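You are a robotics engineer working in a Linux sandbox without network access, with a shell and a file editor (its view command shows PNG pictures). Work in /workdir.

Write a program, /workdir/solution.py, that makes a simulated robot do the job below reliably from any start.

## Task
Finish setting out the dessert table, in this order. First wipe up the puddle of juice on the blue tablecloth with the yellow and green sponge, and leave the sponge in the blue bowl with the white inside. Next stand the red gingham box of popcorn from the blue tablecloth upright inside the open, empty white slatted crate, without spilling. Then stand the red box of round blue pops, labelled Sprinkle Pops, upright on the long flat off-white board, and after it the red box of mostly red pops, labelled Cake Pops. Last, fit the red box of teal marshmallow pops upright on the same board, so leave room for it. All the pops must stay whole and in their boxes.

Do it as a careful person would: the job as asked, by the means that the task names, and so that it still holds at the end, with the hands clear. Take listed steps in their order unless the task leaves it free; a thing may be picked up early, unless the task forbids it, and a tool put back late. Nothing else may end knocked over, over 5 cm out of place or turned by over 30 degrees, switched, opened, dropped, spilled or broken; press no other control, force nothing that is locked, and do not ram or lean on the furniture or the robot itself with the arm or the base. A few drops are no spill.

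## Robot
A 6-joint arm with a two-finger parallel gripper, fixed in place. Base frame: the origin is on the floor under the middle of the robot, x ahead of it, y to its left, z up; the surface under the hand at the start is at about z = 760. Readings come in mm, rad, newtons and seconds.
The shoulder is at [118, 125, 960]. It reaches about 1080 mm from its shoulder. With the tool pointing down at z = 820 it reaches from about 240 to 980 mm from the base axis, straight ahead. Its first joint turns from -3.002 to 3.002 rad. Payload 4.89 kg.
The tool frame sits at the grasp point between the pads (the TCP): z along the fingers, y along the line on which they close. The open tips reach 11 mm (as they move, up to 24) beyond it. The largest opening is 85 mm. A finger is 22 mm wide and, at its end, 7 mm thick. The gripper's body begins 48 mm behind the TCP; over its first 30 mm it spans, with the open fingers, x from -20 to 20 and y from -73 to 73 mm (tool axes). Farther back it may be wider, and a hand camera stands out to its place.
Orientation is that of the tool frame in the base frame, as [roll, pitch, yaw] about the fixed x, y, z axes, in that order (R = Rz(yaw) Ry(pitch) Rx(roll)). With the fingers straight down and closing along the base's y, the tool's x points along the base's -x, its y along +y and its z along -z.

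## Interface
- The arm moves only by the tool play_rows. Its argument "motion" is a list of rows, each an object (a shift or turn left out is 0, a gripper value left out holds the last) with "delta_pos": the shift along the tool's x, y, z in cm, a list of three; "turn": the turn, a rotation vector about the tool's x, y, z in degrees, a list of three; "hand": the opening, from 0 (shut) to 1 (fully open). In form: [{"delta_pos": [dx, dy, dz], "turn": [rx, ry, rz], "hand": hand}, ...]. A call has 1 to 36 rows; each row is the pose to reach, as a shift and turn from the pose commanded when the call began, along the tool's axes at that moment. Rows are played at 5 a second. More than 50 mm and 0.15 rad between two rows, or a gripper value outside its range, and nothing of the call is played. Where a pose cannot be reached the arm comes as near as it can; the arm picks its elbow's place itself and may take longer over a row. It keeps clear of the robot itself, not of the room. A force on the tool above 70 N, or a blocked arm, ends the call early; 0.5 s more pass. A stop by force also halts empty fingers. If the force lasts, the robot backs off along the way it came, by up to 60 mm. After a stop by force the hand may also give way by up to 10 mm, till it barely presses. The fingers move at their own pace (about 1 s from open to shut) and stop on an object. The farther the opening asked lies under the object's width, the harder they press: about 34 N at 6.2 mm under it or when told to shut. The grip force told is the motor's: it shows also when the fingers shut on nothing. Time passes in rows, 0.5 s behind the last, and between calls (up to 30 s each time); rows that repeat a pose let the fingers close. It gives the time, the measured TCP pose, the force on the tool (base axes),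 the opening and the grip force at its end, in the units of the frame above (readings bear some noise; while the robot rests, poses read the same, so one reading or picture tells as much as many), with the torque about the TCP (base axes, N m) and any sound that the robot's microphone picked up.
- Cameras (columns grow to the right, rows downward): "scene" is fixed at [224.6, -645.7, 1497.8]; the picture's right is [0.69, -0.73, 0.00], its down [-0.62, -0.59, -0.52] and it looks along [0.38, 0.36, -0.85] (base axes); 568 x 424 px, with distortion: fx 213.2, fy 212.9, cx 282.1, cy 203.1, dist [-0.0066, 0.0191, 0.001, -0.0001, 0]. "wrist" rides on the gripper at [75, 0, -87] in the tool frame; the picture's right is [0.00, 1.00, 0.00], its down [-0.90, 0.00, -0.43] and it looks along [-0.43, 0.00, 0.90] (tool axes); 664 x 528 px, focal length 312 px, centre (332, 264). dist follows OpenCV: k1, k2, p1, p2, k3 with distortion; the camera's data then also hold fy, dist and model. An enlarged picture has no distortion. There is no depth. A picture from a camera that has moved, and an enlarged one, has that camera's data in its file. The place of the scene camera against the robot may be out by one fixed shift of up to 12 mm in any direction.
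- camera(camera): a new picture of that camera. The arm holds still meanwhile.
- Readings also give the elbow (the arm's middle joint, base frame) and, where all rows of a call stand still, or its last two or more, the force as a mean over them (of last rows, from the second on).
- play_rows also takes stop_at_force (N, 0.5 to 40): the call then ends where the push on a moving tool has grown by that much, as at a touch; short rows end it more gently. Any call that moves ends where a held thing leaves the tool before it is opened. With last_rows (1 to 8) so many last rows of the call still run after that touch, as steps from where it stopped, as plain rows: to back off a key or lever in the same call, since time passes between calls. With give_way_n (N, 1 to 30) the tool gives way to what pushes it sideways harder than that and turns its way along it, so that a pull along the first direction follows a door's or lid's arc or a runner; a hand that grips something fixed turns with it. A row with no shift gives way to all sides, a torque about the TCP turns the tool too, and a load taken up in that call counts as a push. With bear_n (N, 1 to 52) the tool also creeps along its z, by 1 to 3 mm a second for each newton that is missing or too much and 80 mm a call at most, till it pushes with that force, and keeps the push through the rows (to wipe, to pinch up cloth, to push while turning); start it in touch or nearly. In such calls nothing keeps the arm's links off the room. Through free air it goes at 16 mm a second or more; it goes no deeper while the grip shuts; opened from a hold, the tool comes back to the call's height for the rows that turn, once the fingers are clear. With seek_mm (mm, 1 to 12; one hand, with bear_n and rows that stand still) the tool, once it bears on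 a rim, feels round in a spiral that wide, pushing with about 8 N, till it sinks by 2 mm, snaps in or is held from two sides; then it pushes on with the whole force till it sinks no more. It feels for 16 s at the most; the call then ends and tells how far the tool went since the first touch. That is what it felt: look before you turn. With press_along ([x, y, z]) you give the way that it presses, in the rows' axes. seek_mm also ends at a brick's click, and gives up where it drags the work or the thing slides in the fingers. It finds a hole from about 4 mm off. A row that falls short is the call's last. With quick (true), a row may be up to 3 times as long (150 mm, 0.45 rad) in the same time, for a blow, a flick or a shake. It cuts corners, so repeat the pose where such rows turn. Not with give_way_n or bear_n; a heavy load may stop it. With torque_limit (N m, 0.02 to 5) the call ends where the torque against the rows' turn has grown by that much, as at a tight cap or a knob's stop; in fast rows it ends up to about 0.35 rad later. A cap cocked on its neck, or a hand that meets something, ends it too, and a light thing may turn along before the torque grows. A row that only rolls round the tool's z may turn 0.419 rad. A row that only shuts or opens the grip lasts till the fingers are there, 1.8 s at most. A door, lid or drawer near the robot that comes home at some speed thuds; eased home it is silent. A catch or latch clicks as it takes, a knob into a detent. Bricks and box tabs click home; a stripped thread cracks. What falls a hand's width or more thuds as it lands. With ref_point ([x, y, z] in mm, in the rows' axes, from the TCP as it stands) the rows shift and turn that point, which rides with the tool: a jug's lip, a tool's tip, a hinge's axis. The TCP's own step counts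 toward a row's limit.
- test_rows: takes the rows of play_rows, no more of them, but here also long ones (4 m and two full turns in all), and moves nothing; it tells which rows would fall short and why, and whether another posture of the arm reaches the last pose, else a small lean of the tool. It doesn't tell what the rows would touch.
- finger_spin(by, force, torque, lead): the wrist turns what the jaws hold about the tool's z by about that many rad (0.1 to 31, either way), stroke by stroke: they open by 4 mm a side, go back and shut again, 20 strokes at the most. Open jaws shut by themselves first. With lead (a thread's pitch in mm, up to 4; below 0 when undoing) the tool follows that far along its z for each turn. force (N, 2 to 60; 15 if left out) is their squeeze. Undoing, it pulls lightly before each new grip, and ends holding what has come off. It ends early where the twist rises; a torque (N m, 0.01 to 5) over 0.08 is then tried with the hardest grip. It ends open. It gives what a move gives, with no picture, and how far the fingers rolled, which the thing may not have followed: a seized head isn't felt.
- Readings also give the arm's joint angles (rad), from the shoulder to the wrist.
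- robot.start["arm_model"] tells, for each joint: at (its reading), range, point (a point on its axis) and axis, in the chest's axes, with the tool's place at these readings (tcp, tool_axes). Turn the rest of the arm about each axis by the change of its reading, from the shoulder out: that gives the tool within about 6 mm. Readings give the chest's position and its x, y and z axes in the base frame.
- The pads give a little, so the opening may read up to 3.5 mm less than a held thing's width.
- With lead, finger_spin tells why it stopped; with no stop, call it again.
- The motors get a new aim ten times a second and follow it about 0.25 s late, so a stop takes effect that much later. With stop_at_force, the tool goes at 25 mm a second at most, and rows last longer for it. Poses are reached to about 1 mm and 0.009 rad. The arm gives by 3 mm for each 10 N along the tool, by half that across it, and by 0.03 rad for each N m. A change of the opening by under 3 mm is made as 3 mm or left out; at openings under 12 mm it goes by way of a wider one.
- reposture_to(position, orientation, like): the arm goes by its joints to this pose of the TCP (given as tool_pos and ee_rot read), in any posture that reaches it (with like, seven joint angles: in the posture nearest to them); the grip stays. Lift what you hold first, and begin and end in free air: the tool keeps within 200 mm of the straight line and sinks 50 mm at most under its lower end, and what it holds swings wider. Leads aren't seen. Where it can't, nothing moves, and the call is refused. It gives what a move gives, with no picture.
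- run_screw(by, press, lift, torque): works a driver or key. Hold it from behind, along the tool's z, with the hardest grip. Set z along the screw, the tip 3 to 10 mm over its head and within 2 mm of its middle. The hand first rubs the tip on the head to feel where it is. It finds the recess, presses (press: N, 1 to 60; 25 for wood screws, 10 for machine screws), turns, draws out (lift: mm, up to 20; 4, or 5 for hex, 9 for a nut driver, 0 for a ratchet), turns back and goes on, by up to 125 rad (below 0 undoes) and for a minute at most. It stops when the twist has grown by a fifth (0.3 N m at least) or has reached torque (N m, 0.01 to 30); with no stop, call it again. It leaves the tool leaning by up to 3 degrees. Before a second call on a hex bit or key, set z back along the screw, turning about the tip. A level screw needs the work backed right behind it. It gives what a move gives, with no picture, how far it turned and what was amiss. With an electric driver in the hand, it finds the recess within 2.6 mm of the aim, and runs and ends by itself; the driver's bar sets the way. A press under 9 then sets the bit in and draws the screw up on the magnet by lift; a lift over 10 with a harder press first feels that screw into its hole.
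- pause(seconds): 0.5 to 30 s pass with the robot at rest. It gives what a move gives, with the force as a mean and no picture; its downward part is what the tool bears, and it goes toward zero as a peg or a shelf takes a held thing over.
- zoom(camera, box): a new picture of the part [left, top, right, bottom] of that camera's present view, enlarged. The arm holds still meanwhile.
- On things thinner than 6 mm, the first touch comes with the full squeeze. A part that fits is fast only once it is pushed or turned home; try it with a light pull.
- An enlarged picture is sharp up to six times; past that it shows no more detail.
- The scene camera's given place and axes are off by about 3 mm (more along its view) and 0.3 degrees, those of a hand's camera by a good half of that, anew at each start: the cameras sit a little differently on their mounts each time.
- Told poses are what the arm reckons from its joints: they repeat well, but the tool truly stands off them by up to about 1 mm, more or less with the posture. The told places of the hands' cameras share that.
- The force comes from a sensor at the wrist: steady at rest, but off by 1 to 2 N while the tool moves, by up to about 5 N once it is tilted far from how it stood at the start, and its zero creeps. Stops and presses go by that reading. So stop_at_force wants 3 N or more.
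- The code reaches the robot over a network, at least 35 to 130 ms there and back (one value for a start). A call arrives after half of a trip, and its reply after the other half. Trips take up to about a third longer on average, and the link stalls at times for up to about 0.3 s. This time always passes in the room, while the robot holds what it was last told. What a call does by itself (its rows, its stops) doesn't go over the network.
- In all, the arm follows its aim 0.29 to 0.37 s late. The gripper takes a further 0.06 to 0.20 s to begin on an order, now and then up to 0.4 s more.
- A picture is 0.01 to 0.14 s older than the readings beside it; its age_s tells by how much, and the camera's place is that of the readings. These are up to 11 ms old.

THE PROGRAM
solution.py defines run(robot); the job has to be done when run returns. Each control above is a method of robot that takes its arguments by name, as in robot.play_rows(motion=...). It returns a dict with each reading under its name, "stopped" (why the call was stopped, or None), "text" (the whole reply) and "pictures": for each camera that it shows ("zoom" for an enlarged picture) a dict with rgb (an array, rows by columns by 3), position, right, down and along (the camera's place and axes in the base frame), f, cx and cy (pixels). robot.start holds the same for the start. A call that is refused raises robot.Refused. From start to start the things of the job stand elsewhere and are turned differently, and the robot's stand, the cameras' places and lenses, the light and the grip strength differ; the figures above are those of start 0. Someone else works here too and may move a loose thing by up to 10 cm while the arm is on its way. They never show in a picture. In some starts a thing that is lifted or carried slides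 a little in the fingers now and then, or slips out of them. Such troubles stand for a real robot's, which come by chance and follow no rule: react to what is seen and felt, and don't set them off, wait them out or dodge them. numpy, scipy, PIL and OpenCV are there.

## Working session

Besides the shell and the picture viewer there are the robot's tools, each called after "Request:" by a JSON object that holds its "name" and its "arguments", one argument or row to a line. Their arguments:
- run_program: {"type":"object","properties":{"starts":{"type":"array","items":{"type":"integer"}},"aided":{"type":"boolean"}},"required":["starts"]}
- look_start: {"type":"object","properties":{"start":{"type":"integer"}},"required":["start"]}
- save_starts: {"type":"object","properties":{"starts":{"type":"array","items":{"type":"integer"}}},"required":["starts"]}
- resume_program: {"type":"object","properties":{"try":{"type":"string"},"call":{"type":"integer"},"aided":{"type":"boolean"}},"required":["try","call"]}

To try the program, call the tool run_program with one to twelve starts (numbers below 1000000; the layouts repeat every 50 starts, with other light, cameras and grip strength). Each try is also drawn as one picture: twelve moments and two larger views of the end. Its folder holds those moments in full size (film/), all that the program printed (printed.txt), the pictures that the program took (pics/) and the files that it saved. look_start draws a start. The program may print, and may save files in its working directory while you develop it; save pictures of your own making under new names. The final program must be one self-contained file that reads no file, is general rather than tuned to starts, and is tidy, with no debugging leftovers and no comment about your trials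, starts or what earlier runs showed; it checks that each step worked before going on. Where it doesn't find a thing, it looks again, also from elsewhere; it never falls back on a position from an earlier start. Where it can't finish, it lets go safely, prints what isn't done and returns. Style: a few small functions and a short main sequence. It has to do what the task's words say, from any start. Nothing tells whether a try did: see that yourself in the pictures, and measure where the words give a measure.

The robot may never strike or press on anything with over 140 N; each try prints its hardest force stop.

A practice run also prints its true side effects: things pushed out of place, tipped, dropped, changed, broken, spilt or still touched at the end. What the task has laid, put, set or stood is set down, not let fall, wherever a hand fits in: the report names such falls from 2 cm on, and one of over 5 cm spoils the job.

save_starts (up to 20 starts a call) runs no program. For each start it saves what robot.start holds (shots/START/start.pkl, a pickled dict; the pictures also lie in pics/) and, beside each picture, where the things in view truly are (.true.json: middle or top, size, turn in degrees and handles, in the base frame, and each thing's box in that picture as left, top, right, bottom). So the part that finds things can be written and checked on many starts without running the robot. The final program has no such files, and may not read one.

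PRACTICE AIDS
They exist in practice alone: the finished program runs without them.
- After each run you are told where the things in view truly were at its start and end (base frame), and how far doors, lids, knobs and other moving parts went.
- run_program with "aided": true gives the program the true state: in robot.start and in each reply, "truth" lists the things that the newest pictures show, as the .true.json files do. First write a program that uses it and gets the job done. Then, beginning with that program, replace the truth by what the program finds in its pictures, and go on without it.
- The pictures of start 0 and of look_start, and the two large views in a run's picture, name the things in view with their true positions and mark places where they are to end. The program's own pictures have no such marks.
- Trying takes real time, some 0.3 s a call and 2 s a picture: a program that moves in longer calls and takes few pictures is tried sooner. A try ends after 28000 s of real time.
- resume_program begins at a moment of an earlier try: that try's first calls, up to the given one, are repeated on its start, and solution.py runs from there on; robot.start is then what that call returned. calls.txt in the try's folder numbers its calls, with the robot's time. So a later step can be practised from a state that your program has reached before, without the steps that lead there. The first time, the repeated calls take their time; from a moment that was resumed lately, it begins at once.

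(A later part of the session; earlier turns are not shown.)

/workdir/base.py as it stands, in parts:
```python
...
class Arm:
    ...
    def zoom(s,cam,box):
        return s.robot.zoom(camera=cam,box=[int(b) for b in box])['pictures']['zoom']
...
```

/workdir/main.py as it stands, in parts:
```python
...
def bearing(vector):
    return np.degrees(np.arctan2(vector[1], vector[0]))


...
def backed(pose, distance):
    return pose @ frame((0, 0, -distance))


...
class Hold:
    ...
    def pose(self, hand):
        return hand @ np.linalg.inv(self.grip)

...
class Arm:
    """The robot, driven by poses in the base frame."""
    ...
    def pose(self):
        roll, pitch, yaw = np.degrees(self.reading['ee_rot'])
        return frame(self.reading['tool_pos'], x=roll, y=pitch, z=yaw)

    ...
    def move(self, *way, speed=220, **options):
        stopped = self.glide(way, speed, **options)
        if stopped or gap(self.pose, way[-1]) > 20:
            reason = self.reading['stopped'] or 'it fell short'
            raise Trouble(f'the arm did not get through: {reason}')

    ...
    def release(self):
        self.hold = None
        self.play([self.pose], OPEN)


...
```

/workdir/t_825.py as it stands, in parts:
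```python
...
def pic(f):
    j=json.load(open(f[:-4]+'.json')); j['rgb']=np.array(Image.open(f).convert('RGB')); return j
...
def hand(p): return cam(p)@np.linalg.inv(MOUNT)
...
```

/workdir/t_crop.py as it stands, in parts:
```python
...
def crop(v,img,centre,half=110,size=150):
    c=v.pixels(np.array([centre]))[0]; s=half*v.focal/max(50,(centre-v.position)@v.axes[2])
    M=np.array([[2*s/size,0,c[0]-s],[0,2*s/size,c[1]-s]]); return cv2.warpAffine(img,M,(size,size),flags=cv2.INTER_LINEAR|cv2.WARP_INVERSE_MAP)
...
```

```bash
cd /workdir; cat src/c_plan.py; sed -n 1,5p runs/047_start938/calls.txt; wc -l runs/047_start938/calls.txt
```

```text
# ---------------------------------------------------------------- room to move

def balls(low, high, radius):
    """Rows of x, y, z and radius that roughly fill a block."""
    axes = [np.linspace(a + radius, b - radius,
                        int(np.ceil((b - a - 2 * radius) / max(1.3 * radius, 12))) + 1)
            if b - a > 2 * radius else [(a + b) / 2] for a, b in zip(low, high)]
    return lattice(*axes, [radius])


FINGER = np.vstack([balls((-11, 42, -26), (11, 52, 15), 5),
                    balls((-18, 40, -48), (18, 68, -24), 12)])
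FINGERS = np.vstack([FINGER, FINGER * (1, -1, 1, 1)])
HAND = np.vstack([
    FINGERS,
    balls((-20, -73, -90), (20, 73, -48), 12),       # knuckles
    balls((-30, -38, -110), (37, 38, -84), 12),      # body
    balls((-38, -38, -170), (38, 38, -80), 38),
    balls((-57, -15, -115), (-35, 15, -77), 8),      # plug
    balls((35, -8, -125), (70, 8, -100), 8),         # bracket
    balls((62, -15, -116), (98, 15, -80), 15)])      # camera
LINK_RADII = (65, 55, 45, 45, 45, 45, 45, 47, 47, 45, 45, 46, 45, 46, 42, 42)
# How far the balls of links, fingers and hand may dip into the table.
TABLE_LEEWAY = np.repeat((0, 1000, 10), (len(LINK_RADII), len(FINGERS), len(HAND) - len(FINGERS)))
MAST, MAST_RADIUS = np.array([-140, -190]), 85
UP = np.array([0, 0, 1.0])
FAR, STANDOFF, CLOSE = 230, 120, 55
HOVER = 20
DETOURS = ((0, 110), (0, 70, 140), (0, -45, 45, -90, 90), (0, -45, 45, -90, 90), (0, -25, 25),
           (0, 0.15, 0.3, 0.4, 0.5, 0.6, 0.7), (0, 25, 50, 90, 135, 165, 195))


class Linkage:
    """The arm's joint angles and links for a tool pose, with the elbow up."""

    def __init__(self, start):
        model = start['arm_model']
        joints, across = np.array(model['point']), np.array(model['axis'][1])
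        along = np.array(model['tool_axes'][2])
        self.upper = np.linalg.norm(np.cross(joints[3] - joints[1], across))
        self.fore = np.linalg.norm(np.cross(joints[4] - joints[3], across))
        self.side = (joints[5] - joints[0]) @ across
        self.wrist = np.linalg.norm(np.cross(joints[6] - joints[5], along))
        self.hand = (model['tcp'] - joints[5]) @ along
        self.limits = np.delete(np.array(model['range']), 2, axis=0)
        # Narrower ranges keep the arm from folding onto itself and off the wrist's singularity.
        self.limits[1, 0], self.limits[2, 1], self.limits[4] = -0.85, 2.76, (0.22, 2.52)

    def solve(self, poses):
        """Joint angles, the slack left in the joints (as a length) and points along the links."""
        x, z = poses[:, :3, 0], poses[:, :3, 2]
        flange = poses[:, :3, 3] - self.hand * z - BASE
        pan = (np.arctan2(flange[:, 1], flange[:, 0])
               - np.arcsin(np.minimum(1, self.side / np.hypot(flange[:, 0], flange[:, 1]))))
        out = np.c_[np.cos(pan), np.sin(pan), 0 * pan]
        across = np.cross(UP, out)
        link = np.cross(z, across)
        link /= np.linalg.norm(link, axis=1, keepdims=True)
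        wrist = flange - self.wrist * link - self.side * across
        reach = np.linalg.norm(wrist, axis=1)
        bend = np.arccos(np.clip((reach ** 2 - self.upper ** 2 - self.fore ** 2)
                                 / (2 * self.upper * self.fore), -1, 1))
        tilt = (np.arctan2((wrist * out).sum(1), wrist[:, 2])
                - np.arctan2(self.fore * np.sin(bend), self.upper + self.fore * np.cos(bend)))
        pitch = tilt + bend + np.arctan2(link[:, 2], (link * out).sum(1))
        swivel = np.arccos((z * across).sum(1))
        roll = np.arctan2((np.cross(x, link) * z).sum(1), -(link * x).sum(1))
        angles = np.c_[pan, tilt, bend, pitch, swivel, roll]
        spare = np.minimum(angles - self.limits[:, 0], self.limits[:, 1] - angles).min(axis=1)
        slack = np.minimum(200 * spare, self.upper + self.fore - reach)
        elbow = self.upper * (np.sin(tilt)[:, None] * out + np.cos(tilt)[:, None] * UP)
        forearm = np.linspace(elbow, wrist + 0.06 * (wrist - elbow), 9)
        points = [*forearm, wrist - 15 * across, wrist + 60 * across,
                  wrist + self.side * across - 15 * link, flange - 50 * link,
                  flange - 15 * z, flange + 35 * z, flange + 80 * z]
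        return angles, slack, np.stack(points, axis=1) + BASE


def to_pops(name, pose, points):
    """How far points lie from the block that a box's pops fill."""
    heads = KINDS[name].heads
    local = (points - pose[:3, 3]) @ pose[:3, :3]
    beyond = local - local.clip(np.min(heads, axis=0), np.max(heads, axis=0))
    return np.linalg.norm(beyond, axis=-1) - HEAD_RADIUS


def distance(name, pose, points):
    """How far points lie from a standing thing, pops included; bowl and crate are hollow."""
    flat = outside(name, pose, points)
    above = points[..., 2] - pose[2, 3] - KINDS[name].size[2]
    if name in ('bowl', 'crate'):
        taper = -above.clip(max=0) if name == 'bowl' else 0
        flat = np.maximum(flat + 0.2 * taper, -flat - WALL - 0.45 * taper)
    apart = np.hypot(flat.clip(0), above.clip(0))
    return np.minimum(apart, to_pops(name, pose, points)) if name in POPS else apart


def cargo(name, grip):
    """Balls that stand for a held thing, in the tool's frame."""
    length, width, height = KINDS[name].size
    filled = np.vstack([balls((-length / 2, -width / 2, 0), (length / 2, width / 2, height), 14),
                        *[(*head, HEAD_RADIUS) for head in KINDS[name].heads]])
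    return np.c_[transform(np.linalg.inv(grip), filled[:, :3]), filled[:, 3]]


def first(option):
    return option[0]


def risk(clearance):
    return np.exp(-np.maximum(clearance, -60) / 12)


class World:
    """What is known of the table, and the room that it leaves the arm."""

    def __init__(self, start):
        self.linkage = Linkage(start)
        self.things, self.done, self.lost = {}, set(), set()
        self.views, self.latest, self.tried = [], [], []
        self.table = self.puddle = np.zeros(RANGE.shape, bool)
        self.to_clutter = np.full(RANGE.shape, 1000.0)

    def resting(self, name, pose):
        """The pose at the height of whatever carries the thing there."""
        home = HOMES.get(name)
        inside = home in self.things and outside(home, self.things[home], pose[:3, 3]) < -15
        return lifted(pose, TABLE + (KINDS[home].floor if inside else 0) - pose[2, 3])

    def vacant(self, points):
        """Whether points lie clear of all the boxes found so far."""
        return np.all([outside(name, pose, points) > 22
                       for name, pose in self.things.items() if name in BOXES], axis=0)

    def find(self, name):
        """The pose of the best likeness of a thing anywhere in the views, or None."""
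        best, best_score = None, KINDS[name].least
        free = RANGE < (900 if name in HOMES else 1150)
        if HOMES.get(name) in self.things:
            free |= outside(HOMES[name], self.things[HOMES[name]], GRID) < 0
        free &= self.vacant(GRID)
        for guess in candidates(name, self.views, free, 20 if name in BOXES else 7):
            pose = fit(name, self.resting(name, guess), self.views)
            score = quality(name, pose, self.views) * likeness(name, pose, self.views)
            if score > best_score and self.vacant(pose[:3, 3]):
                best, best_score = pose, score
        return best

    def name_pops(self):
        """The pop boxes are alike in shape: share out their names by the pops' colours."""
        names = [name for name in POPS if name not in self.done]
        poses = [self.things.pop(name) for name in names if name in self.things]
        order = max(itertools.permutations(names, len(poses)), key=lambda order: sum(
            flavour(name, pose, self.views) for name, pose in zip(order, poses)))
        for name, pose in zip(order, poses):
            self.things[name] = label_forward(fit(name, pose, self.views), self.views)

    def update(self, views):
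        """Find all that isn't put away yet; whatever else covers the cloth is clutter."""
        gone = self.lost | set(self.moved(views))
        self.views, self.lost = views, set()
        self.done -= {name for name in POPS if name in gone or 'board' in gone}
        kept = self.done | ({HOMES[name] for name in self.done if name in HOMES} - gone)
        self.things = {name: pose for name, pose in self.things.items() if name in kept}
        for name in KINDS:
            if name not in self.things and (pose := self.find(name)) is not None:
                self.things[name] = pose
        self.name_pops()
        bare, self.table = tablecloth(views)
        covered = self.table & ~bare
        for name, pose in self.things.items():
            covered &= outside(name, pose, GRID) > (4 if name in ('board', 'crate') else 10)
        wet = juice(views, covered & self.isolated(covered))
        # A half-wiped puddle may be too small to tell from afar, but it cannot have moved.
        if wet.sum() * CELL ** 2 > 2000:
            self.puddle = wet
        covered &= ~ndimage.binary_dilation(self.puddle, iterations=3)
        clutter = ndimage.binary_opening(covered, np.ones((5, 5)))
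        self.to_clutter = ndimage.distance_transform_edt(~clutter) * CELL

    @staticmethod
    def isolated(covered):
        """The cells of patches that are of a puddle's size and within easy reach."""
        patches, _ = ndimage.label(ndimage.binary_opening(covered, np.ones((5, 5))))
        area = np.bincount(patches.ravel())[patches] * CELL ** 2
        return (area > 2000) & (area < 22000) & (RANGE < 850)

    def screened(self, name, points, view):
        """For points of a thing, whether other things or its own pops hide them from a view."""
        rays = np.linspace(points, view.position, 40).reshape(-1, 3)
        apart = self.apart(rays, name)
        if name in POPS and name in self.things:
            apart = np.minimum(apart, to_pops(name, self.things[name], rays))
        return apart.reshape(40, -1).min(axis=0) < 4

    def bareness(self, name, views):
        """The share of cloth seen where a thing should be, with nothing else in between."""
        points = core(name, self.things[name])
        seen = [np.where(self.screened(name, points, view), np.nan, 1 - view.read('solid', points))
                for view in facing(views, points[-1], UP, 0.25)]
        return average(seen, prior=4)

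    def moved(self, views):
        """The things through which the cloth newly shows, but for those in bowl and crate."""
        exempt = self.lost | (self.done - set(POPS))
        return [name for name in self.things
                if name not in exempt and self.bareness(name, views) > 0.22]

    def lose(self, name):
        """Break off, since a thing has to be found anew."""
        self.lost.add(name)
        raise Trouble(f'the {name} is no longer where it was')

    def missing(self):
        names = [name for name in KINDS if name not in self.things]
        return names + (['juice'] if 'juice' not in self.done and not self.puddle.any() else [])

    def room(self, poses, skip=None, grip=None):
        """The least gap at each pose; `skip` is the thing reached for, or held by `grip`."""
        angles, slack, links = self.linkage.solve(poses)
        carried = HAND if grip is None else np.vstack([HAND, cargo(skip, grip)])
        points = np.concatenate([links, transform(poses, carried[:, :3])], axis=1)
        radii = np.broadcast_to(np.r_[LINK_RADII, carried[:, 3]], points.shape[:2])
        over = points[..., 2] - radii - TABLE
        gaps = np.linalg.norm(points[..., :2] - MAST, axis=-1) - MAST_RADIUS - radii
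        gaps[:, :len(TABLE_LEEWAY)] = np.minimum(gaps[:, :len(TABLE_LEEWAY)],
                                                 over[:, :len(TABLE_LEEWAY)] + TABLE_LEEWAY)
        near = over < 260
        gaps[near] = np.minimum(gaps[near], self.apart(points[near], skip) - radii[near])
        slack[1:][abs(np.diff(angles[:, 5])) > 1] = -100
        return np.minimum(gaps.min(axis=1), slack + 15 * (slack > 0))

    def apart(self, points, skip):
        """How far points lie from the nearest thing on the table."""
        above = (points[:, 2] - TABLE - CLUTTER_HEIGHT).clip(0)
        return np.min([np.hypot(self.to_clutter[cells(points)], above)]
                      + [distance(name, pose, points) for name, pose in self.things.items()
                         if name not in (skip, 'board')], axis=0)

    def clearance(self, way, *load):
        return self.room(np.array(subdivide(way, 25)), *load).min()

    def swing(self, a, b):
        """A way from one pose to another that goes round the base."""
        ends = []
        for pose, angles in zip((a, b), self.linkage.solve(np.array([a, b]))[0]):
            offset, heading = pose[:3, 3] - BASE, bearing(pose[:3, 1]) - 90
            heading += 360 * round((np.degrees(angles[0] - angles[5]) - heading) / 360)
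            lean = np.degrees(np.arctan2(-pose[2, 0], -pose[2, 2]))
            ends.append(np.r_[np.hypot(*offset[:2]), bearing(offset), pose[2, 3], heading, lean])
        count = int((abs(ends[1] - ends[0]) * (1, 12, 1, 4, 4)).max() / 30) + 2
        return [a] + [tool(polar(*at[:3]), *at[3:]) for at in np.linspace(*ends, count)[1:-1]] + [b]

    def judge(self, way, *load):
        """What a way costs for being tight, and whether it is free. A load costs for being
        high as well, since that is where a slip does harm."""
        way = np.array(subdivide(way, 25))
        room = self.room(way, *load)
        cost = risk(2 * room - 22).sum() / 5
        if load:
            drops = way[1:, 2, 3] - load[1][2, 3] - TABLE
            steps = np.linalg.norm(np.diff(way[:, :3, 3], axis=0), axis=1)
            harm = np.interp(drops, (30, 70, 270), (0, 0.006, 0.01))
            cost += steps @ harm * (1 if load[0] in BOXES else 0.2)
        return cost, room.min() > min(0, room[0] - 2)

    def route(self, a, b):
        """A way for the empty hand: up, across and down, if need be backing out first or
        coming in from ahead; or else a detour. None if there is no way."""
        for ending in ([b], [lifted(backed(b, -100), 220), b]):
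            ways = []
            for out, z in itertools.product((a, backed(a, 100)), (1140, 1080, 1020, 960, 0)):
                way = [a, out, *self.swing(raised(out, z), raised(ending[0], z)), *ending]
                cost, free = self.judge(way)
                ways.append((not free, cost + 0.05 * len(ways), way))
            blocked, _, way = min(ways, key=lambda option: option[:2])
            if not blocked:
                return way
        return self.haul(a, b)[1]

    def detour(self, a, b, back, lead, x, y, turn, share, rise):
        """A low way for a load. It backs out, bulges and turns aside on the way, rises after a
        share of it and ends with a straight lead."""
        low = max(a[2, 3], b[2, 3] + HOVER)
        out = backed(lifted(a, 10), back) if back else a
        entry = frame(lead * np.cross(UP, b[:3, 1])) @ b
        path = self.swing(raised(out, low), raised(entry, low))
        for k, bulge in enumerate(np.sin(np.linspace(0, np.pi, len(path)))):
            at = path[k][:3, 3]
            path[k] = frame(at + bulge * np.array([x, y, 0]), z=bulge * turn) @ frame(-at) @ path[k]
        path.append(raised(b, low))
        k = int(share * len(path))
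        return [a, out, *path[:k + 1], *[lifted(pose, rise) for pose in path[k:]], b]

    def haul(self, a, b, *load):
        """The cost and the poses of the best way found by varying a detour."""
        @functools.cache
        def cost(settings):
            tightness, free = self.judge(self.detour(a, b, *settings), *load)
            return not free, tightness

        found = []
        for rise in (0, 165):
            settings = (0, 0, 0, 0, 0, 0, rise)
            for k, values in 3 * list(enumerate(DETOURS)):
                varied = [(*settings[:k], value, *settings[k + 1:]) for value in values]
                settings = min(varied, key=cost)
            found.append(settings)
        best = min(found, key=cost)
        return (np.inf, None) if cost(best)[0] else (cost(best)[1], self.detour(a, b, *best))

    def access(self, name, pose, grip):
        """The room that the open hand has on its way to or from a thing that stands at a pose."""
        then = copy.copy(self)
        then.things = {**self.things, name: pose}
        clear = backed(pose @ grip, STANDOFF)
        return min(then.clearance([pose @ grip, clear], name),
                   then.clearance([clear, lifted(clear, 100)]))


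def parking(world, hand, hold):
    """The place on the cloth straight below a load, if it can be left there; else None."""
    spot = frame((0, 0, TABLE), z=bearing(hold.pose(hand)[:3, 1]) - 90)
    spot[:2, 3] = (hand - hold.landing(spot)[0])[:2, 3]
    length, width, _ = KINDS[hold.name].size
    x, y = length / 2 + 8, width / 2 + 8
    outline = transform(spot, lattice((-x, 0, x), (-y, 0, y), [0]))
    free = (world.table[cells(outline)].all()
            and all(outside(name, pose, outline).min() > 0 for name, pose in world.things.items())
            and world.clearance([hand, spot @ hold.planned], hold.name, hold.planned) > 8)
    return spot if free else None


def grips(name):
    """Tool poses in a thing's own frame, each with a cost. Boxes are pinched near the rim,
    which is as deep as the pads reach, and from an end, under the pops."""
    length, _, height = KINDS[name].size
    if name == 'sponge':
        options = [(abs(lean) / 200 + abs(x) / 150, (x, 0, 30), lean)
                   for lean in range(-40, 50, 10) for x in (0, -18, 18)]
    elif name == 'popcorn':
        options = [(0, (0, 0, height - 19), 15), (0.02, (-5, 0, height - 16), 25)]
        options += [(0.1, (22 - length / 2, 0, height - 16), lean) for lean in (25, 35, 45)]
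    else:
        options = [(cost, (inset - length / 2, 0, height - 15), lean)
                   for cost, inset in ((0, 21), (0.25, 17)) for lean in range(45, 85, 5)]
    heads = np.reshape(KINDS[name].heads, (-1, 3))
    for (cost, point, lean), end in itertools.product(options, (0, 180)):
        grip = frame(z=end) @ tool(point, 0, lean)
        hand = transform(np.array([backed(grip, d) for d in (0, 15, 30, 60)]), HAND[:, :3])
        apart = np.linalg.norm(hand[..., None, :] - heads, axis=-1) - HAND[:, 3:] - HEAD_RADIUS
        if apart.min(initial=60) > 3:
            yield cost + risk(2 * apart.min(initial=60)), grip


def spots(world, name):
    """The poses in which a thing may be left, each with a cost. The sponge may go in end first.
    Pop boxes stand across the board, side by side, and its middle is kept for the last."""
    if name == 'sponge':
        places = lattice([0], range(0, 360, 30), (0, -20, 20))
    elif name == 'popcorn':
        places = lattice((0, -90, 90), (90, -90, 0, 180), [0])
    else:
        places = lattice([0] if name == POPS[-1] else (-118, 118), (90, -90), [0])
    home, floor = world.things[HOMES[name]], KINDS[HOMES[name]].floor
    return [(abs(tilt) / 150 + abs(x) / 200, home @ frame((x, 0, floor), y=tilt, z=yaw))
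            for x, yaw, tilt in places]


def choices(world, name):
    """Grips with spots that leave room at both ends, each with a cost: first the best of each
    spot and end, then the second best, and so on. A grip costs more each time it is tried."""
    takes = []
    for cost, grip in grips(name):
        room = world.access(name, world.things[name], grip)
        cost += 0.2 * sum(gap(world.things[name] @ grip, take) < 25 for take in world.tried)
        takes += [(cost + risk(room), grip)] if room > 0 else []
    alike = defaultdict(list)
    for cost, grip in sorted(takes, key=first)[:16]:
        for index, (extra, spot) in enumerate(spots(world, name)):
            descent = [lifted(spot @ grip, KINDS[HOMES[name]].size[2] + HOVER), spot @ grip]
            room = min(world.access(name, spot, grip), world.clearance(descent, name, grip))
            if room > 0:
                alike[index, grip[1, 1] > 0].append((cost + extra + risk(room), grip, spot))
    ranked = [((rank, choice[0]), choice) for group in alike.values()
              for rank, choice in enumerate(sorted(group, key=first))]
    return [choice for _, choice in sorted(ranked, key=first)]


def plan(world, name, hand):
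    """The grip and the spot for a thing that leave the most room from start to end."""
    best = (np.inf, None, None)
    for count, (cost, grip, spot) in enumerate(choices(world, name)[:16], 1):
        take = world.things[name] @ grip
        if cost < best[0] and world.route(hand, backed(take, STANDOFF)):
            cost += world.haul(take, spot @ grip, name, grip)[0] / 4
            best = min(best, (cost, grip, spot), key=first)
        if count >= 4 and best[0] < np.inf:
            break
    if best[0] == np.inf:
        raise Trouble(f'there is no room to move the {name}')
    return best[1:]


def plan_wipe(world, grip):
    """To-and-fro strokes over the puddle, turned the way that leaves the most room."""
    wet = GRID[world.puddle]
    best = (np.inf, None)
    for yaw in range(0, 360, 15):
        middle = frame(wet.mean(axis=0), z=yaw)
        local = transform(np.linalg.inv(middle), wet)
        low, high = local.min(axis=0), local.max(axis=0)
        inset = min(32, (high - low)[0] / 2)
        lanes = np.linspace(low[0] + inset, high[0] - inset, 2 + int((high - low)[0] / 130))
        way = [middle @ frame((x, y, 0)) @ grip
               for x in lanes for y in (low[1] - 8, high[1] + 8, low[1] - 8)]
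        clearance = world.clearance([lifted(way[0], 60), *way, lifted(way[-1], 60)], 'sponge', grip)
        roll = world.linkage.solve(way[0][None])[0][0, 5]
        if clearance > 0:
            best = min(best, (risk(clearance) + 0.02 * abs(roll), way), key=first)
    if best[1] is None:
        raise Trouble('there is no room to wipe')
    return best[1]


1 3.7 s play_rows
2 3.8 s camera
3 7.8 s play_rows
4 7.8 s camera
5 10.2 s play_rows
368 runs/047_start938/calls.txt
```

```bash
cd /workdir; awk '$1>=168 && $1<=260' runs/047_start938/calls.txt | tr '\n' ';' | cut -c1-4000; echo; ls runs/047_start938/pics/*.png | sed 's/.*\///' | tr '\n' ' '; cat t_825.py | head -50
```

```text
168 357.1 s camera;169 358.9 s play_rows;170 359.0 s camera;171 362.4 s play_rows;172 363.5 s play_rows;173 365.3 s play_rows;174 365.3 s camera;175 371.9 s play_rows;176 371.9 s camera;177 377.4 s play_rows;178 377.5 s camera;179 381.8 s play_rows;180 381.9 s camera;181 385.9 s play_rows;182 385.9 s camera;183 390.0 s play_rows;184 390.0 s camera;185 396.8 s play_rows;186 396.9 s camera;187 398.6 s play_rows;188 400.3 s play_rows;189 402.6 s play_rows;190 402.7 s camera;191 404.3 s play_rows;192 407.0 s play_rows;193 407.1 s camera;194 408.0 s play_rows;195 410.7 s play_rows;196 415.7 s play_rows;197 415.7 s camera;198 419.5 s play_rows;199 419.6 s camera;200 421.9 s play_rows;201 422.0 s camera;202 424.3 s play_rows;203 424.4 s camera;204 426.7 s play_rows;205 426.8 s camera;206 433.3 s play_rows;207 433.4 s camera;208 435.9 s play_rows;209 435.9 s camera;210 438.2 s play_rows;211 438.3 s camera;212 440.9 s play_rows;213 441.0 s camera;214 448.3 s play_rows;215 452.6 s play_rows;216 452.7 s camera;217 459.0 s play_rows;218 465.3 s play_rows;219 465.4 s camera;220 466.4 s play_rows;221 469.1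 s play_rows;222 473.8 s play_rows;223 473.9 s camera;224 478.1 s play_rows;225 478.2 s camera;226 480.5 s play_rows;227 480.6 s camera;228 482.9 s play_rows;229 483.0 s camera;230 485.3 s play_rows;231 485.4 s camera;232 491.9 s play_rows;233 492.0 s camera;234 494.5 s play_rows;235 494.6 s camera;236 497.1 s play_rows;237 497.2 s camera;238 499.7 s play_rows;239 499.8 s camera;240 507.5 s play_rows;241 512.0 s play_rows;242 512.1 s camera;243 518.4 s play_rows;244 524.7 s play_rows;245 524.8 s camera;246 525.9 s play_rows;247 528.6 s play_rows;248 533.3 s play_rows;249 533.4 s camera;250 537.3 s play_rows;251 537.4 s camera;252 539.7 s play_rows;253 539.8 s camera;254 542.1 s play_rows;255 542.2 s camera;256 544.5 s play_rows;257 544.6 s camera;258 551.1 s play_rows;259 551.2 s camera;260 553.8 s play_rows;

000_scene.png 000_wrist.png 002_wrist.png 005_wrist.png 007_wrist.png 009_wrist.png 012_wrist.png 015_wrist.png 017_wrist.png 020_wrist.png 022_wrist.png 025_wrist.png 029_wrist.png 031_wrist.png 033_wrist.png 038_wrist.png 041_wrist.png 043_wrist.png 046_wrist.png 048_wrist.png 051_wrist.png 053_wrist.png 060_wrist.png 062_wrist.png 063_wrist.png 066_wrist.png 068_wrist.png 071_wrist.png 073_wrist.png 076_wrist.png 083_wrist.png 086_wrist.png 089_wrist.png 091_wrist.png 093_wrist.png 095_wrist.png 101_wrist.png 103_wrist.png 106_wrist.png 108_wrist.png 110_wrist.png 113_wrist.png 118_wrist.png 121_wrist.png 123_wrist.png 127_wrist.png 129_wrist.png 131_wrist.png 136_wrist.png 138_wrist.png 141_wrist.png 143_wrist.png 145_wrist.png 147_wrist.png 152_wrist.png 154_wrist.png 157_wrist.png 160_wrist.png 163_wrist.png 165_wrist.png 167_wrist.png 172_wrist.png 174_wrist.png 176_wrist.png 179_wrist.png 181_wrist.png 183_wrist.png 188_wrist.png 191_wrist.png 193_wrist.png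 197_wrist.png 199_wrist.png 201_wrist.png 205_wrist.png 208_wrist.png 210_wrist.png 212_wrist.png 214_wrist.png 216_wrist.png 219_wrist.png 223_wrist.png 226_wrist.png 230_wrist.png 233_wrist.png 235_wrist.png 237_wrist.png 239_wrist.png 241_wrist.png 243_wrist.png 245_wrist.png 247_wrist.png 251_wrist.png 254_wrist.png 259_wrist.png 261_wrist.png 263_wrist.png 265_wrist.png 267_wrist.png 269_wrist.png 271_wrist.png 273_wrist.png 276_wrist.png 279_wrist.png 282_wrist.png 287_wrist.png 289_wrist.png 291_wrist.png 293_wrist.png 295_wrist.png 297_wrist.png 299_wrist.png 302_wrist.png 304_wrist.png 307_wrist.png 310_wrist.png 315_wrist.png 317_wrist.png 319_wrist.png 321_wrist.png 323_wrist.png 325_wrist.png 327_wrist.png 329_wrist.png 331_wrist.png 335_wrist.png 338_wrist.png 342_wrist.png 344_wrist.png 346_wrist.png 349_wrist.png 351_wrist.png 353_wrist.png 355_wrist.png 357_wrist.png 359_wrist.png 362_wrist.png 366_wrist.png 370_wrist.png 372_wrist.png 374_wrist.png 376_wrist.png 378_wrist.png 380_wrist.png 382_wrist.png 384_wrist.png 386_wrist.png 390_wrist.png 393_wrist.png 395_wrist.png 397_wrist.png 401_wrist.png 403_wrist.png 407_wrist.png 411_wrist.png 413_wrist.png import json,glob,pickle,sys
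from PIL import Image
from main import *
np.set_printoptions(precision=1,suppress=True,linewidth=200)
def pic(f):
    j=json.load(open(f[:-4]+'.json')); j['rgb']=np.array(Image.open(f).convert('RGB')); return j
def cam(p):
    m=np.eye(4); m[:3,:3]=np.array([p['right'],p['down'],p['along']]).T; m[:3,3]=p['position']; return m
MOUNT=np.eye(4); MOUNT[:3,:3]=np.array([(0,1,0),(-.9,0,-.43),(-.43,0,.9)]).T; MOUNT[:3,:3]/=np.linalg.norm(MOUNT[:3,:3],axis=0); MOUNT[:3,3]=75,0,-87
def hand(p): return cam(p)@np.linalg.inv(MOUNT)
def survey_of(run):
    fs=sorted(glob.glob(run+'/pics/*_wrist.png'))
    w=World(pickle.load(open('shots/0/start.pkl','rb'))); w.update([View(pic(f)) for f in fs[1:10]]); return w,fs
if __name__=='__main__':
    w,fs=survey_of('runs/036_start825')
    i=[k for k,f in enumerate(fs) if '/090_' in f][0]
    p=pic(fs[i]); org=fit('popcorn',w.things.pop('popcorn'),[View(pic(f)) for f in fs[i-3:i]]); h=Hold('popcorn',org,hand(p),View(p)); w.things.pop('sponge')
    for f in fs[i:i+16]:
        p=pic(f); v=View(p); H=hand(p)
        pts=transform(H@np.linalg.inv(h.planned),h.face[::10]); rays=np.linspace(pts,v.position,40)
        scr=(w.apart(rays.reshape(-1,3),'popcorn').reshape(40,-1).min(0)<4).mean()
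        r=h.follow(v,H)
        print(f[-13:-10],H[:3,3],r,(h.planned-h.grip)[:3,3],'tilt %.1f'%h.tilt(),'like %.2f true %.2f'%(h.likeness(v,H@np.linalg.inv(h.grip)),h.likeness(v,H@np.linalg.inv(h.planned))),'screened %.2f'%scr,'room %.0f'%w.room(H[None],'popcorn',h.planned)[0])
```

```bash
cd /workdir; cat > t_sheet.py <<'E'
import sys,glob
from t_825 import *
from PIL import ImageDraw
run,a,b,out=sys.argv[1],int(sys.argv[2]),int(sys.argv[3]),sys.argv[4]
cols=int(sys.argv[5]) if len(sys.argv)>5 else 4
fs=[f for f in sorted(glob.glob(run+'/pics/*_wrist.png')) if a<=int(f.split('/')[-1][:3])<=b]
W=1600//cols; H=W*528//664
sheet=Image.new('RGB',(W*cols,H*((len(fs)+cols-1)//cols)))
for k,f in enumerate(fs):
    im=Image.open(f).convert('RGB').resize((W,H)); p=pic(f); h=hand(p)
    t=f.split('/')[-1][:3]+' '+str(h[:3,3].round())
    ImageDraw.Draw(im).text((3,3),t,fill='yellow'); print(t,'head %.0f'%(bearing(h[:3,1])-90),'lean %.0f'%np.degrees(np.arctan2(-h[2,0],-h[2,2])))
    sheet.paste(im,(k%cols*W,k//cols*H))
sheet.save(out)
E
python t_sheet.py runs/047_start938 197 233 /tmp/s1.png
```

```text
197 [ 225. -579.  935.] head 45 lean 70
199 [ 298. -507.  898.] head 45 lean 70
201 [ 342. -462.  876.] head 45 lean 70
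205 [ 379. -426.  856.] head 44 lean 70
208 [ 476. -434.  886.] head 30 lean 70
210 [ 581. -436.  892.] head 10 lean 71
212 [ 656. -430.  893.] head -8 lean 70
214 [ 696. -415.  894.] head -27 lean 70
216 [ 714. -391.  892.] head -45 lean 71
219 [ 813. -491.  892.] head -45 lean 70
223 [ 816. -495.  873.] head -46 lean 70
226 [ 737. -415.  913.] head -46 lean 70
230 [ 458.   -0. 1220.] head 0 lean -25
233 [ 220. -472. 1219.] head -71 lean -5
```

View /tmp/s1.png

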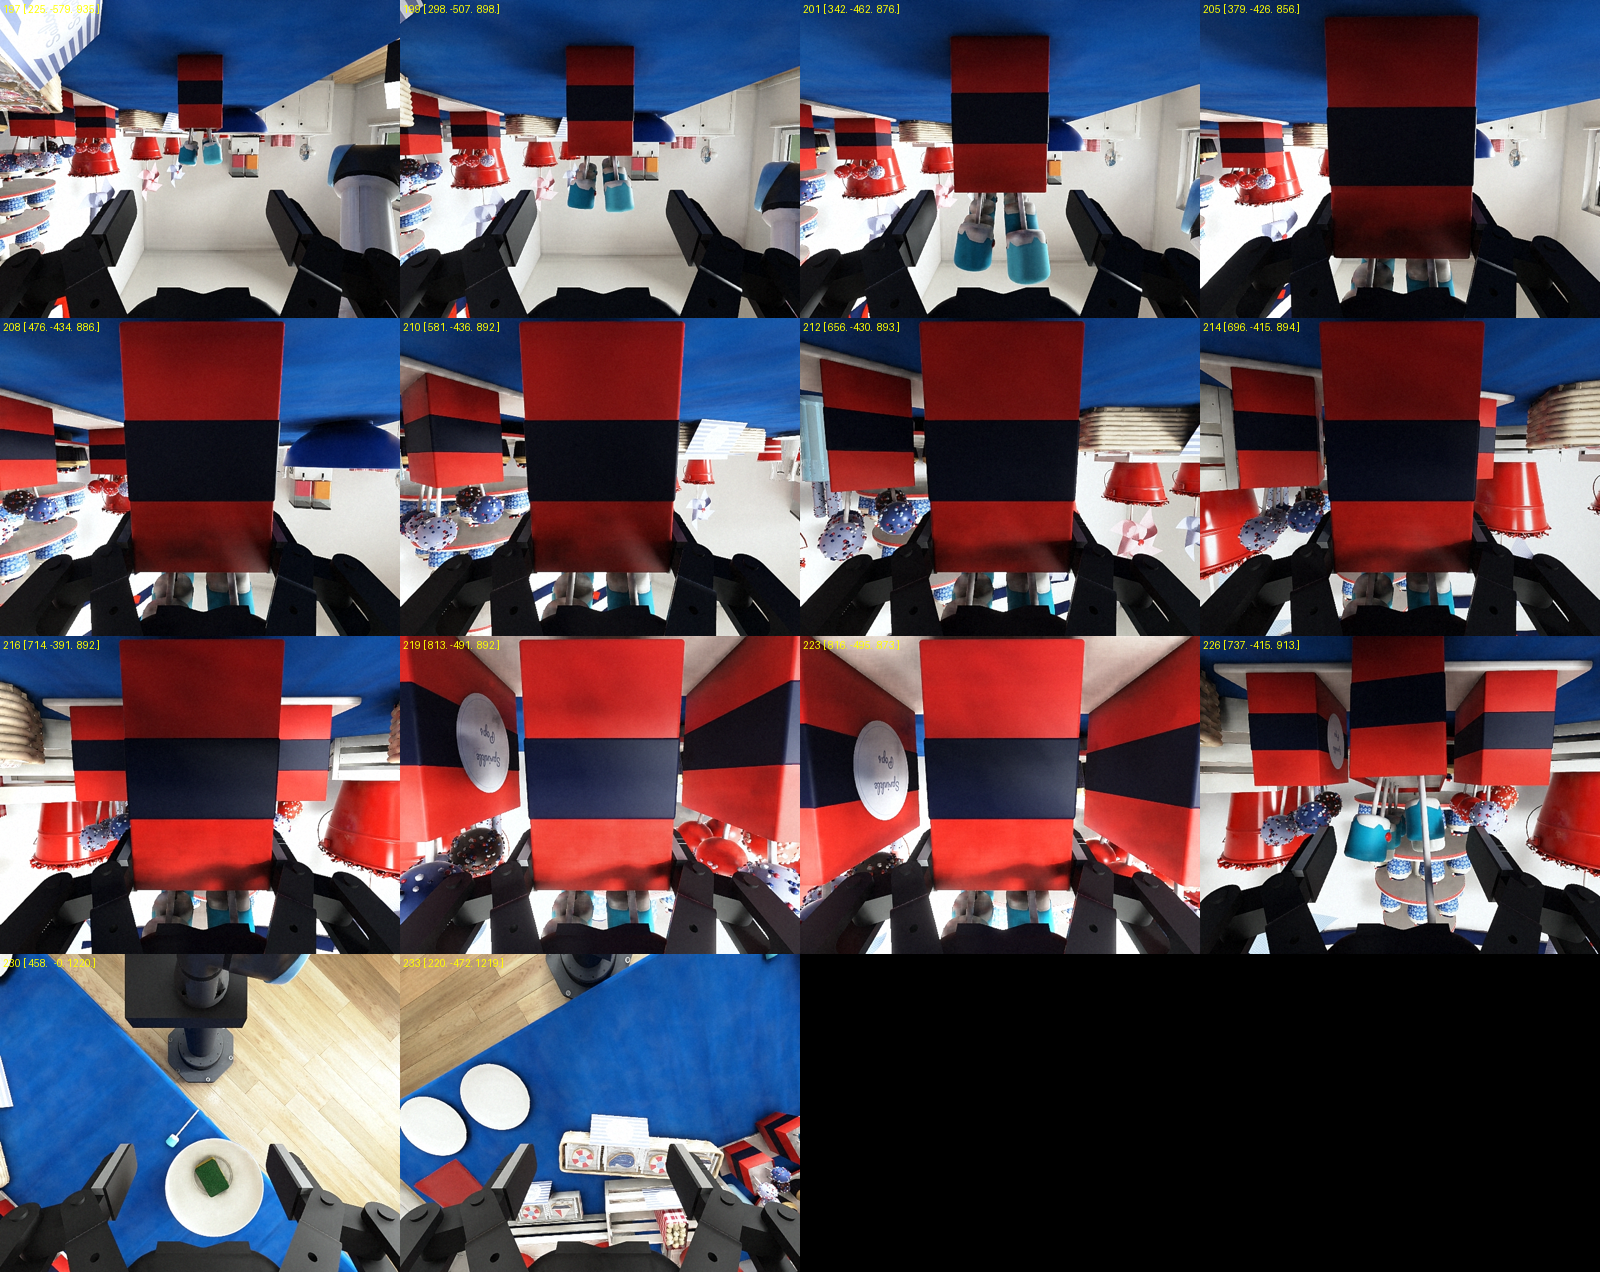

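```bash
cd /workdir; python - <<'E'
from PIL import Image
r='runs/047_start938/pics/'
sheet=Image.new('RGB',(1600,1200))
for k,n in enumerate(('201','205','208','219','223','226')):
    im=Image.open(r+n+'_wrist.png').convert('RGB').crop((200,228,466,528)).resize((532,600),Image.LANCZOS).point(lambda v:int(255*(v/255)**0.6))
    sheet.paste(im,(k%3*533,k//3*600))
sheet.save('/tmp/s2.png')
E
```

```text
(no output)
```

View /tmp/s2.png

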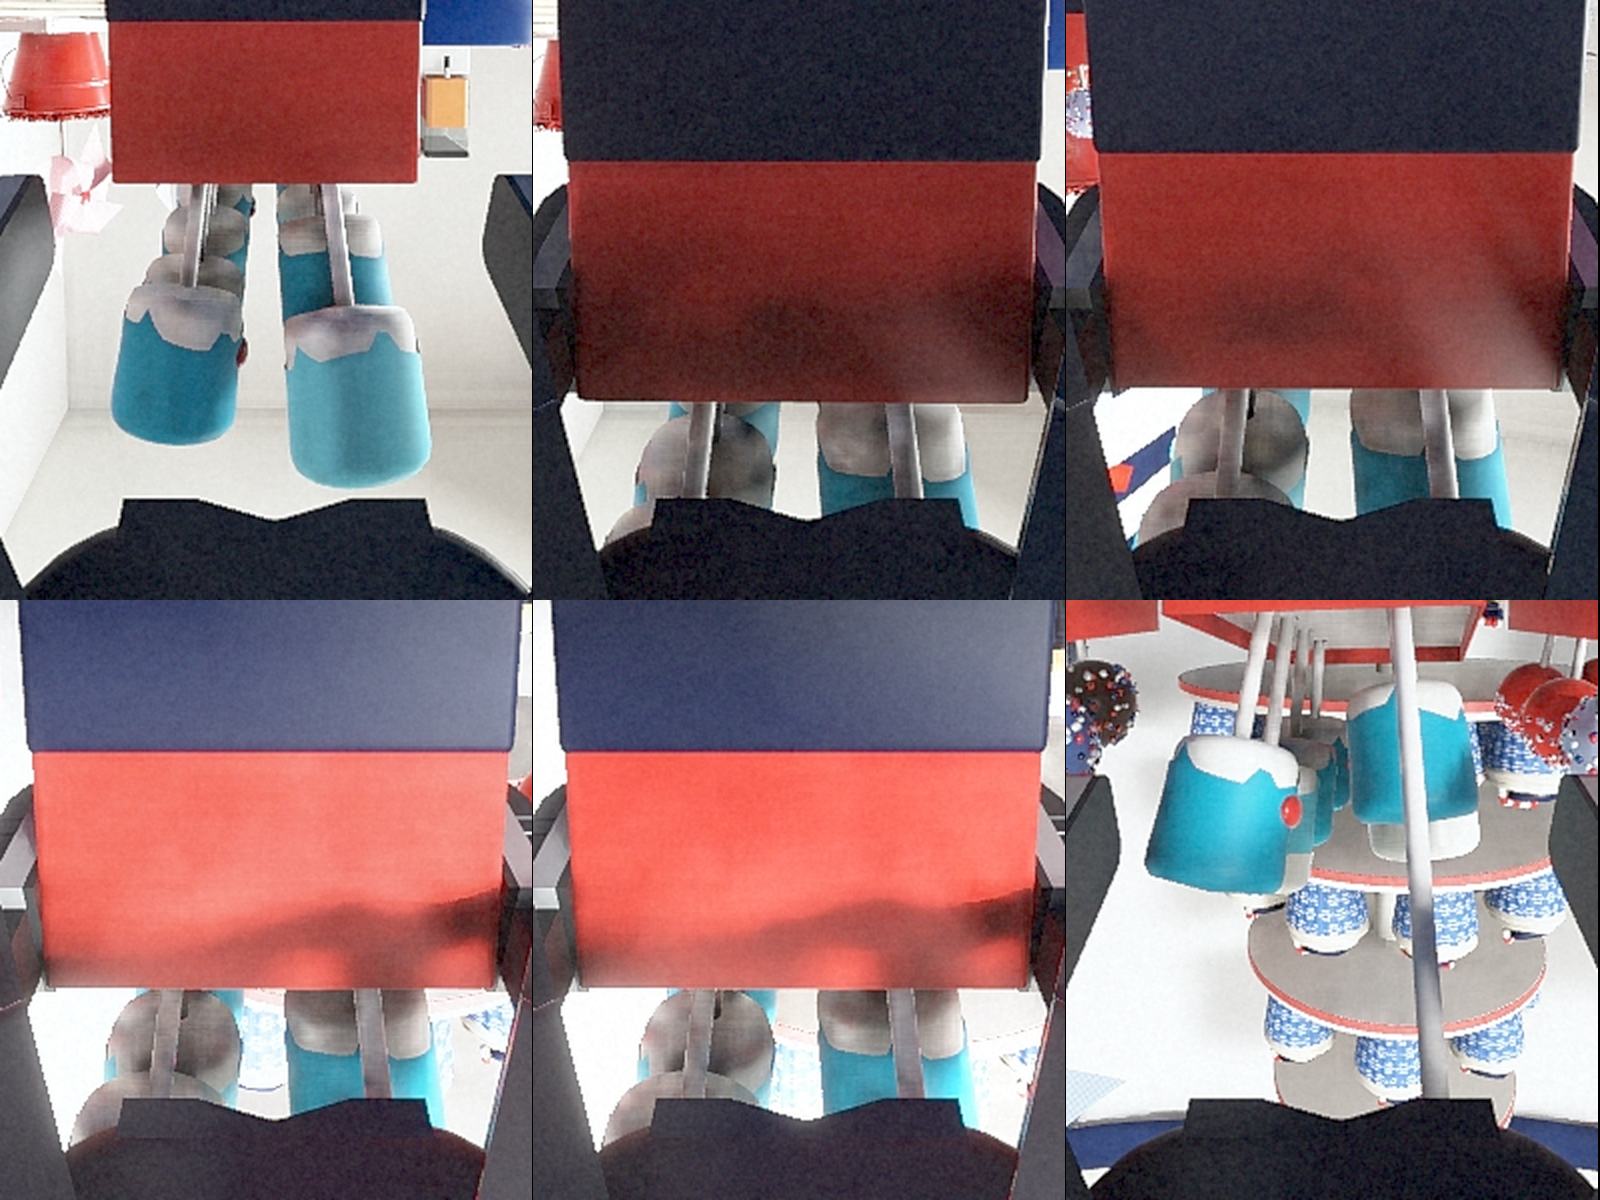

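View /workdir/runs/047_start938/film/08_397s.png

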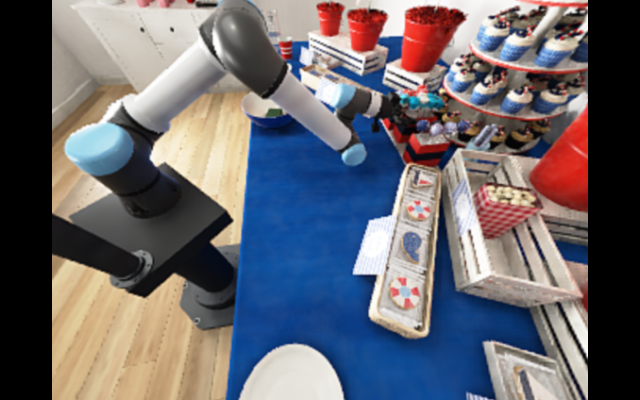

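```bash
cd /workdir; cp main.py solution.py; cat >> solution.py <<'E'


def run(robot):
    from PIL import Image
    arm = Arm(robot)
    def shot(tag):
        r = robot.camera(camera='scene'); p = r['pictures']['scene']
        d = arm.pose[:3, 3] + (0, 0, 20) - np.array(p['position'])
        u = p['cx'] + p['f'] * (d @ p['right']) / (d @ p['along']); v = p['cy'] + p['f'] * (d @ p['down']) / (d @ p['along'])
        z = robot.zoom(camera='scene', box=[int(u - 45), int(v - 34), int(u + 45), int(v + 34)])
        Image.fromarray(np.uint8(z['pictures']['zoom']['rgb'])).save(f'z_{tag}.png')
        w = robot.camera(camera='wrist')
        Image.fromarray(np.uint8(w['pictures']['wrist']['rgb'])).save(f'w_{tag}.png')
        print(tag, arm.pose[:3, 3].round(1), arm.reading['ft_force'], arm.reading['gripper_width'])
        seen = set()
        for t in r.get('truth', []) + w.get('truth', []):
            if 'mallow' in str(t.get('name')):
                s = str({k: v for k, v in t.items() if k not in ('box',)})
                if s not in seen and tag in ('held', 'open', 'b20'):
                    print('   ', s[:300])
                seen.add(s)
    shot('held')
    arm.release()
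    shot('open')
    start = arm.pose
    for d in (8, 20, 40):
        arm.move(backed(start, d), speed=80)
        shot(f'b{d}')
E
```

```text
(no output)
```

Request:
{"name": "resume_program", "arguments": {
  "try": "047_start938",
  "call": 190,
  "aided": true
}}

```text
start 938: the program ran to its end; ended at 411 s after 19 calls; force stops 0; side effects: none; picture: runs/048_start938/film.png
truly, at the start (base frame, mm): sponge middle [360.0, -203.0, 776.0]; gingham popcorn box middle [115.0, -480.0, 842.0], turned -166.0 degrees; sprinkle pop box middle [615.0, -403.0, 816.0], turned -135.0 degrees; long white board middle [839.0, -517.0, 764.0], turned -135.0 degrees; cake pop box middle [707.0, -240.0, 816.0], turned -135.0 degrees; marshmallow pop box middle [403.0, -403.0, 816.0], turned -135.0 degrees; marshmallow pop middle [388.0, -440.0, 865.0], turned -136.0 degrees; marshmallow pop middle [404.0, -425.0, 868.0], turned -135.0 degrees; marshmallow pop middle [359.0, -428.0, 864.0], turned -134.0 degrees; marshmallow pop middle [420.0, -408.0, 866.0], turned -135.0 degrees; marshmallow pop middle [391.0, -395.0, 865.0], turned -135.0 degrees; marshmallow pop middle [376.0, -411.0, 859.0], turned -134.0 degrees; marshmallow pop middle [407.0, -378.0, 864.0], turned -135.0 degrees; marshmallow pop middle [436.0, -392.0, 862.0], turned -134.0 degrees; marshmallow pop middle [425.0, -362.0, 859.0], turned -136.0 degrees; blue sprinkle cake pop middle [585.0, -413.0, 864.0], turned -134.0 degrees
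truly, at the end (base frame, mm): sponge middle [617.0, 33.0, 784.0]; gingham popcorn box middle [575.0, -832.0, 848.0], turned -67.0 degrees; sprinkle pop box middle [752.0, -599.0, 825.0], turned 135.0 degrees; long white board middle [839.0, -517.0, 764.0], turned -135.0 degrees; cake pop box middle [921.0, -433.0, 825.0], turned 136.0 degrees; marshmallow pop box middle [833.0, -514.0, 825.0], turned 137.0 degrees; marshmallow pop middle [807.0, -470.0, 872.0], turned 111.0 degrees; marshmallow pop middle [824.0, -487.0, 868.0], turned 141.0 degrees; marshmallow pop middle [796.0, -500.0, 874.0], turned 137.0 degrees; marshmallow pop middle [812.0, -516.0, 877.0], turned 138.0 degrees; marshmallow pop middle [841.0, -502.0, 874.0], turned 137.0 degrees; marshmallow pop middle [828.0, -531.0, 875.0], turned 137.0 degrees; marshmallow pop middle [858.0, -518.0, 873.0], turned 137.0 degrees; blue sprinkle cake pop middle [887.0, -423.0, 872.0], turned 135.0 degrees; blue sprinkle cake pop middle [742.0, -569.0, 873.0], turned 136.0 degrees; marshmallow pop middle [846.0, -547.0, 871.0], turned 138.0 degrees
.0], 'size': [28.0, 28.0, 136.0], 'yaw': 135.0, 'tilt': 16, 'foot_top_z': [804.0, 944.0]}
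    {'name': 'marshmallow pop', 'centre': [813.0, -519.0, 877.0], 'size': [28.0, 28.0, 137.0], 'yaw': 137.0, 'tilt': 9, 'foot_top_z': [806.0, 948.0]}
    {'name': 'marshmallow pop', 'centre': [809.0, -474.0, 873.0], 'size': [28.0, 28.0, 136.0], 'yaw': 106.0, 'tilt': 21, 'foot_top_z': [803.0, 942.0]}
    {'name': 'marshmallow pop', 'centre': [830.0, -535.0, 875.0], 'size': [28.0, 28.0, 132.0], 'yaw': 136.0, 'tilt': 7, 'foot_top_z': [807.0, 942.0]}
    {'name': 'marshmallow pop', 'centre': [859.0, -522.0, 873.0], 'size': [28.0, 28.0, 130.0], 'yaw': 135.0, 'tilt': 11, 'foot_top_z': [805.0, 941.0]}
    {'name': 'marshmallow pop', 'centre': [847.0, -551.0, 871.0], 'size': [28.0, 28.0, 128.0], 'yaw': 137.0, 'tilt': 15, 'foot_top_z': [804.0, 937.0]}
    {'name': 'marshmallow pop', 'centre': [876.0, -539.0, 868.0], 'size': [28.0, 28.0, 125.0], 'yaw': 134.0, 'tilt': 20, 'foot_top_z': [803.0, 932.0]}
b8 [ 812.5 -490.1  876.2] [4.2, 1.3, -0.7] 85.1
b20 [ 803.  -481.9  879.7] [3.9, 1.8, -0.2] 85.1
    {'name': 'marshmallow pop box', 'centre': [833.0, -514.0, 825.0], 'size': [111.0, 70.0, 112.0], 'yaw': 137.0, 'tilt': 0, 'foot_top_z': [769.0, 881.0]}
    {'name': 'marshmallow pop', 'centre': [824.0, -487.0, 868.0], 'size': [28.0, 28.0, 121.0], 'yaw': 141.0, 'tilt': 13, 'foot_top_z': [805.0, 931.0]}
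    {'name': 'marshmallow pop', 'centre': [796.0, -500.0, 874.0], 'size': [28.0, 28.0, 136.0], 'yaw': 137.0, 'tilt': 16, 'foot_top_z': [804.0, 944.0]}
    {'name': 'marshmallow pop', 'centre': [807.0, -470.0, 872.0], 'size': [28.0, 28.0, 136.0], 'yaw': 111.0, 'tilt': 21, 'foot_top_z': [803.0, 942.0]}
    {'name': 'marshmallow pop', 'centre': [812.0, -516.0, 877.0], 'size': [28.0, 28.0, 137.0], 'yaw': 138.0, 'tilt': 9, 'foot_top_z': [806.0, 948.0]}
    {'name': 'marshmallow pop', 'centre': [841.0, -502.0, 874.0], 'size': [28.0, 28.0, 131.0], 'yaw': 137.0, 'tilt': 6, 'foot_top_z': [807.0, 941.0]}
    {'name': 'marshmallow pop', 'centre': [828.0, -531.0, 875.0], 'size': [28.0, 28.0, 132.0], 'yaw': 137.0, 'tilt': 7, 'foot_top_z': [807.0, 942.0]}
    {'name': 'marshmallow pop', 'centre': [858.0, -518.0, 873.0], 'size': [28.0, 28.0, 130.0], 'yaw': 137.0, 'tilt': 11, 'foot_top_z': [805.0, 941.0]}
    {'name': 'marshmallow pop', 'centre': [846.0, -547.0, 871.0], 'size': [28.0, 28.0, 128.0], 'yaw': 138.0, 'tilt': 15, 'foot_top_z': [804.0, 937.0]}
b40 [ 790.4 -468.8  886.6] [4.0, 1.7, -0.3] 85.1
```

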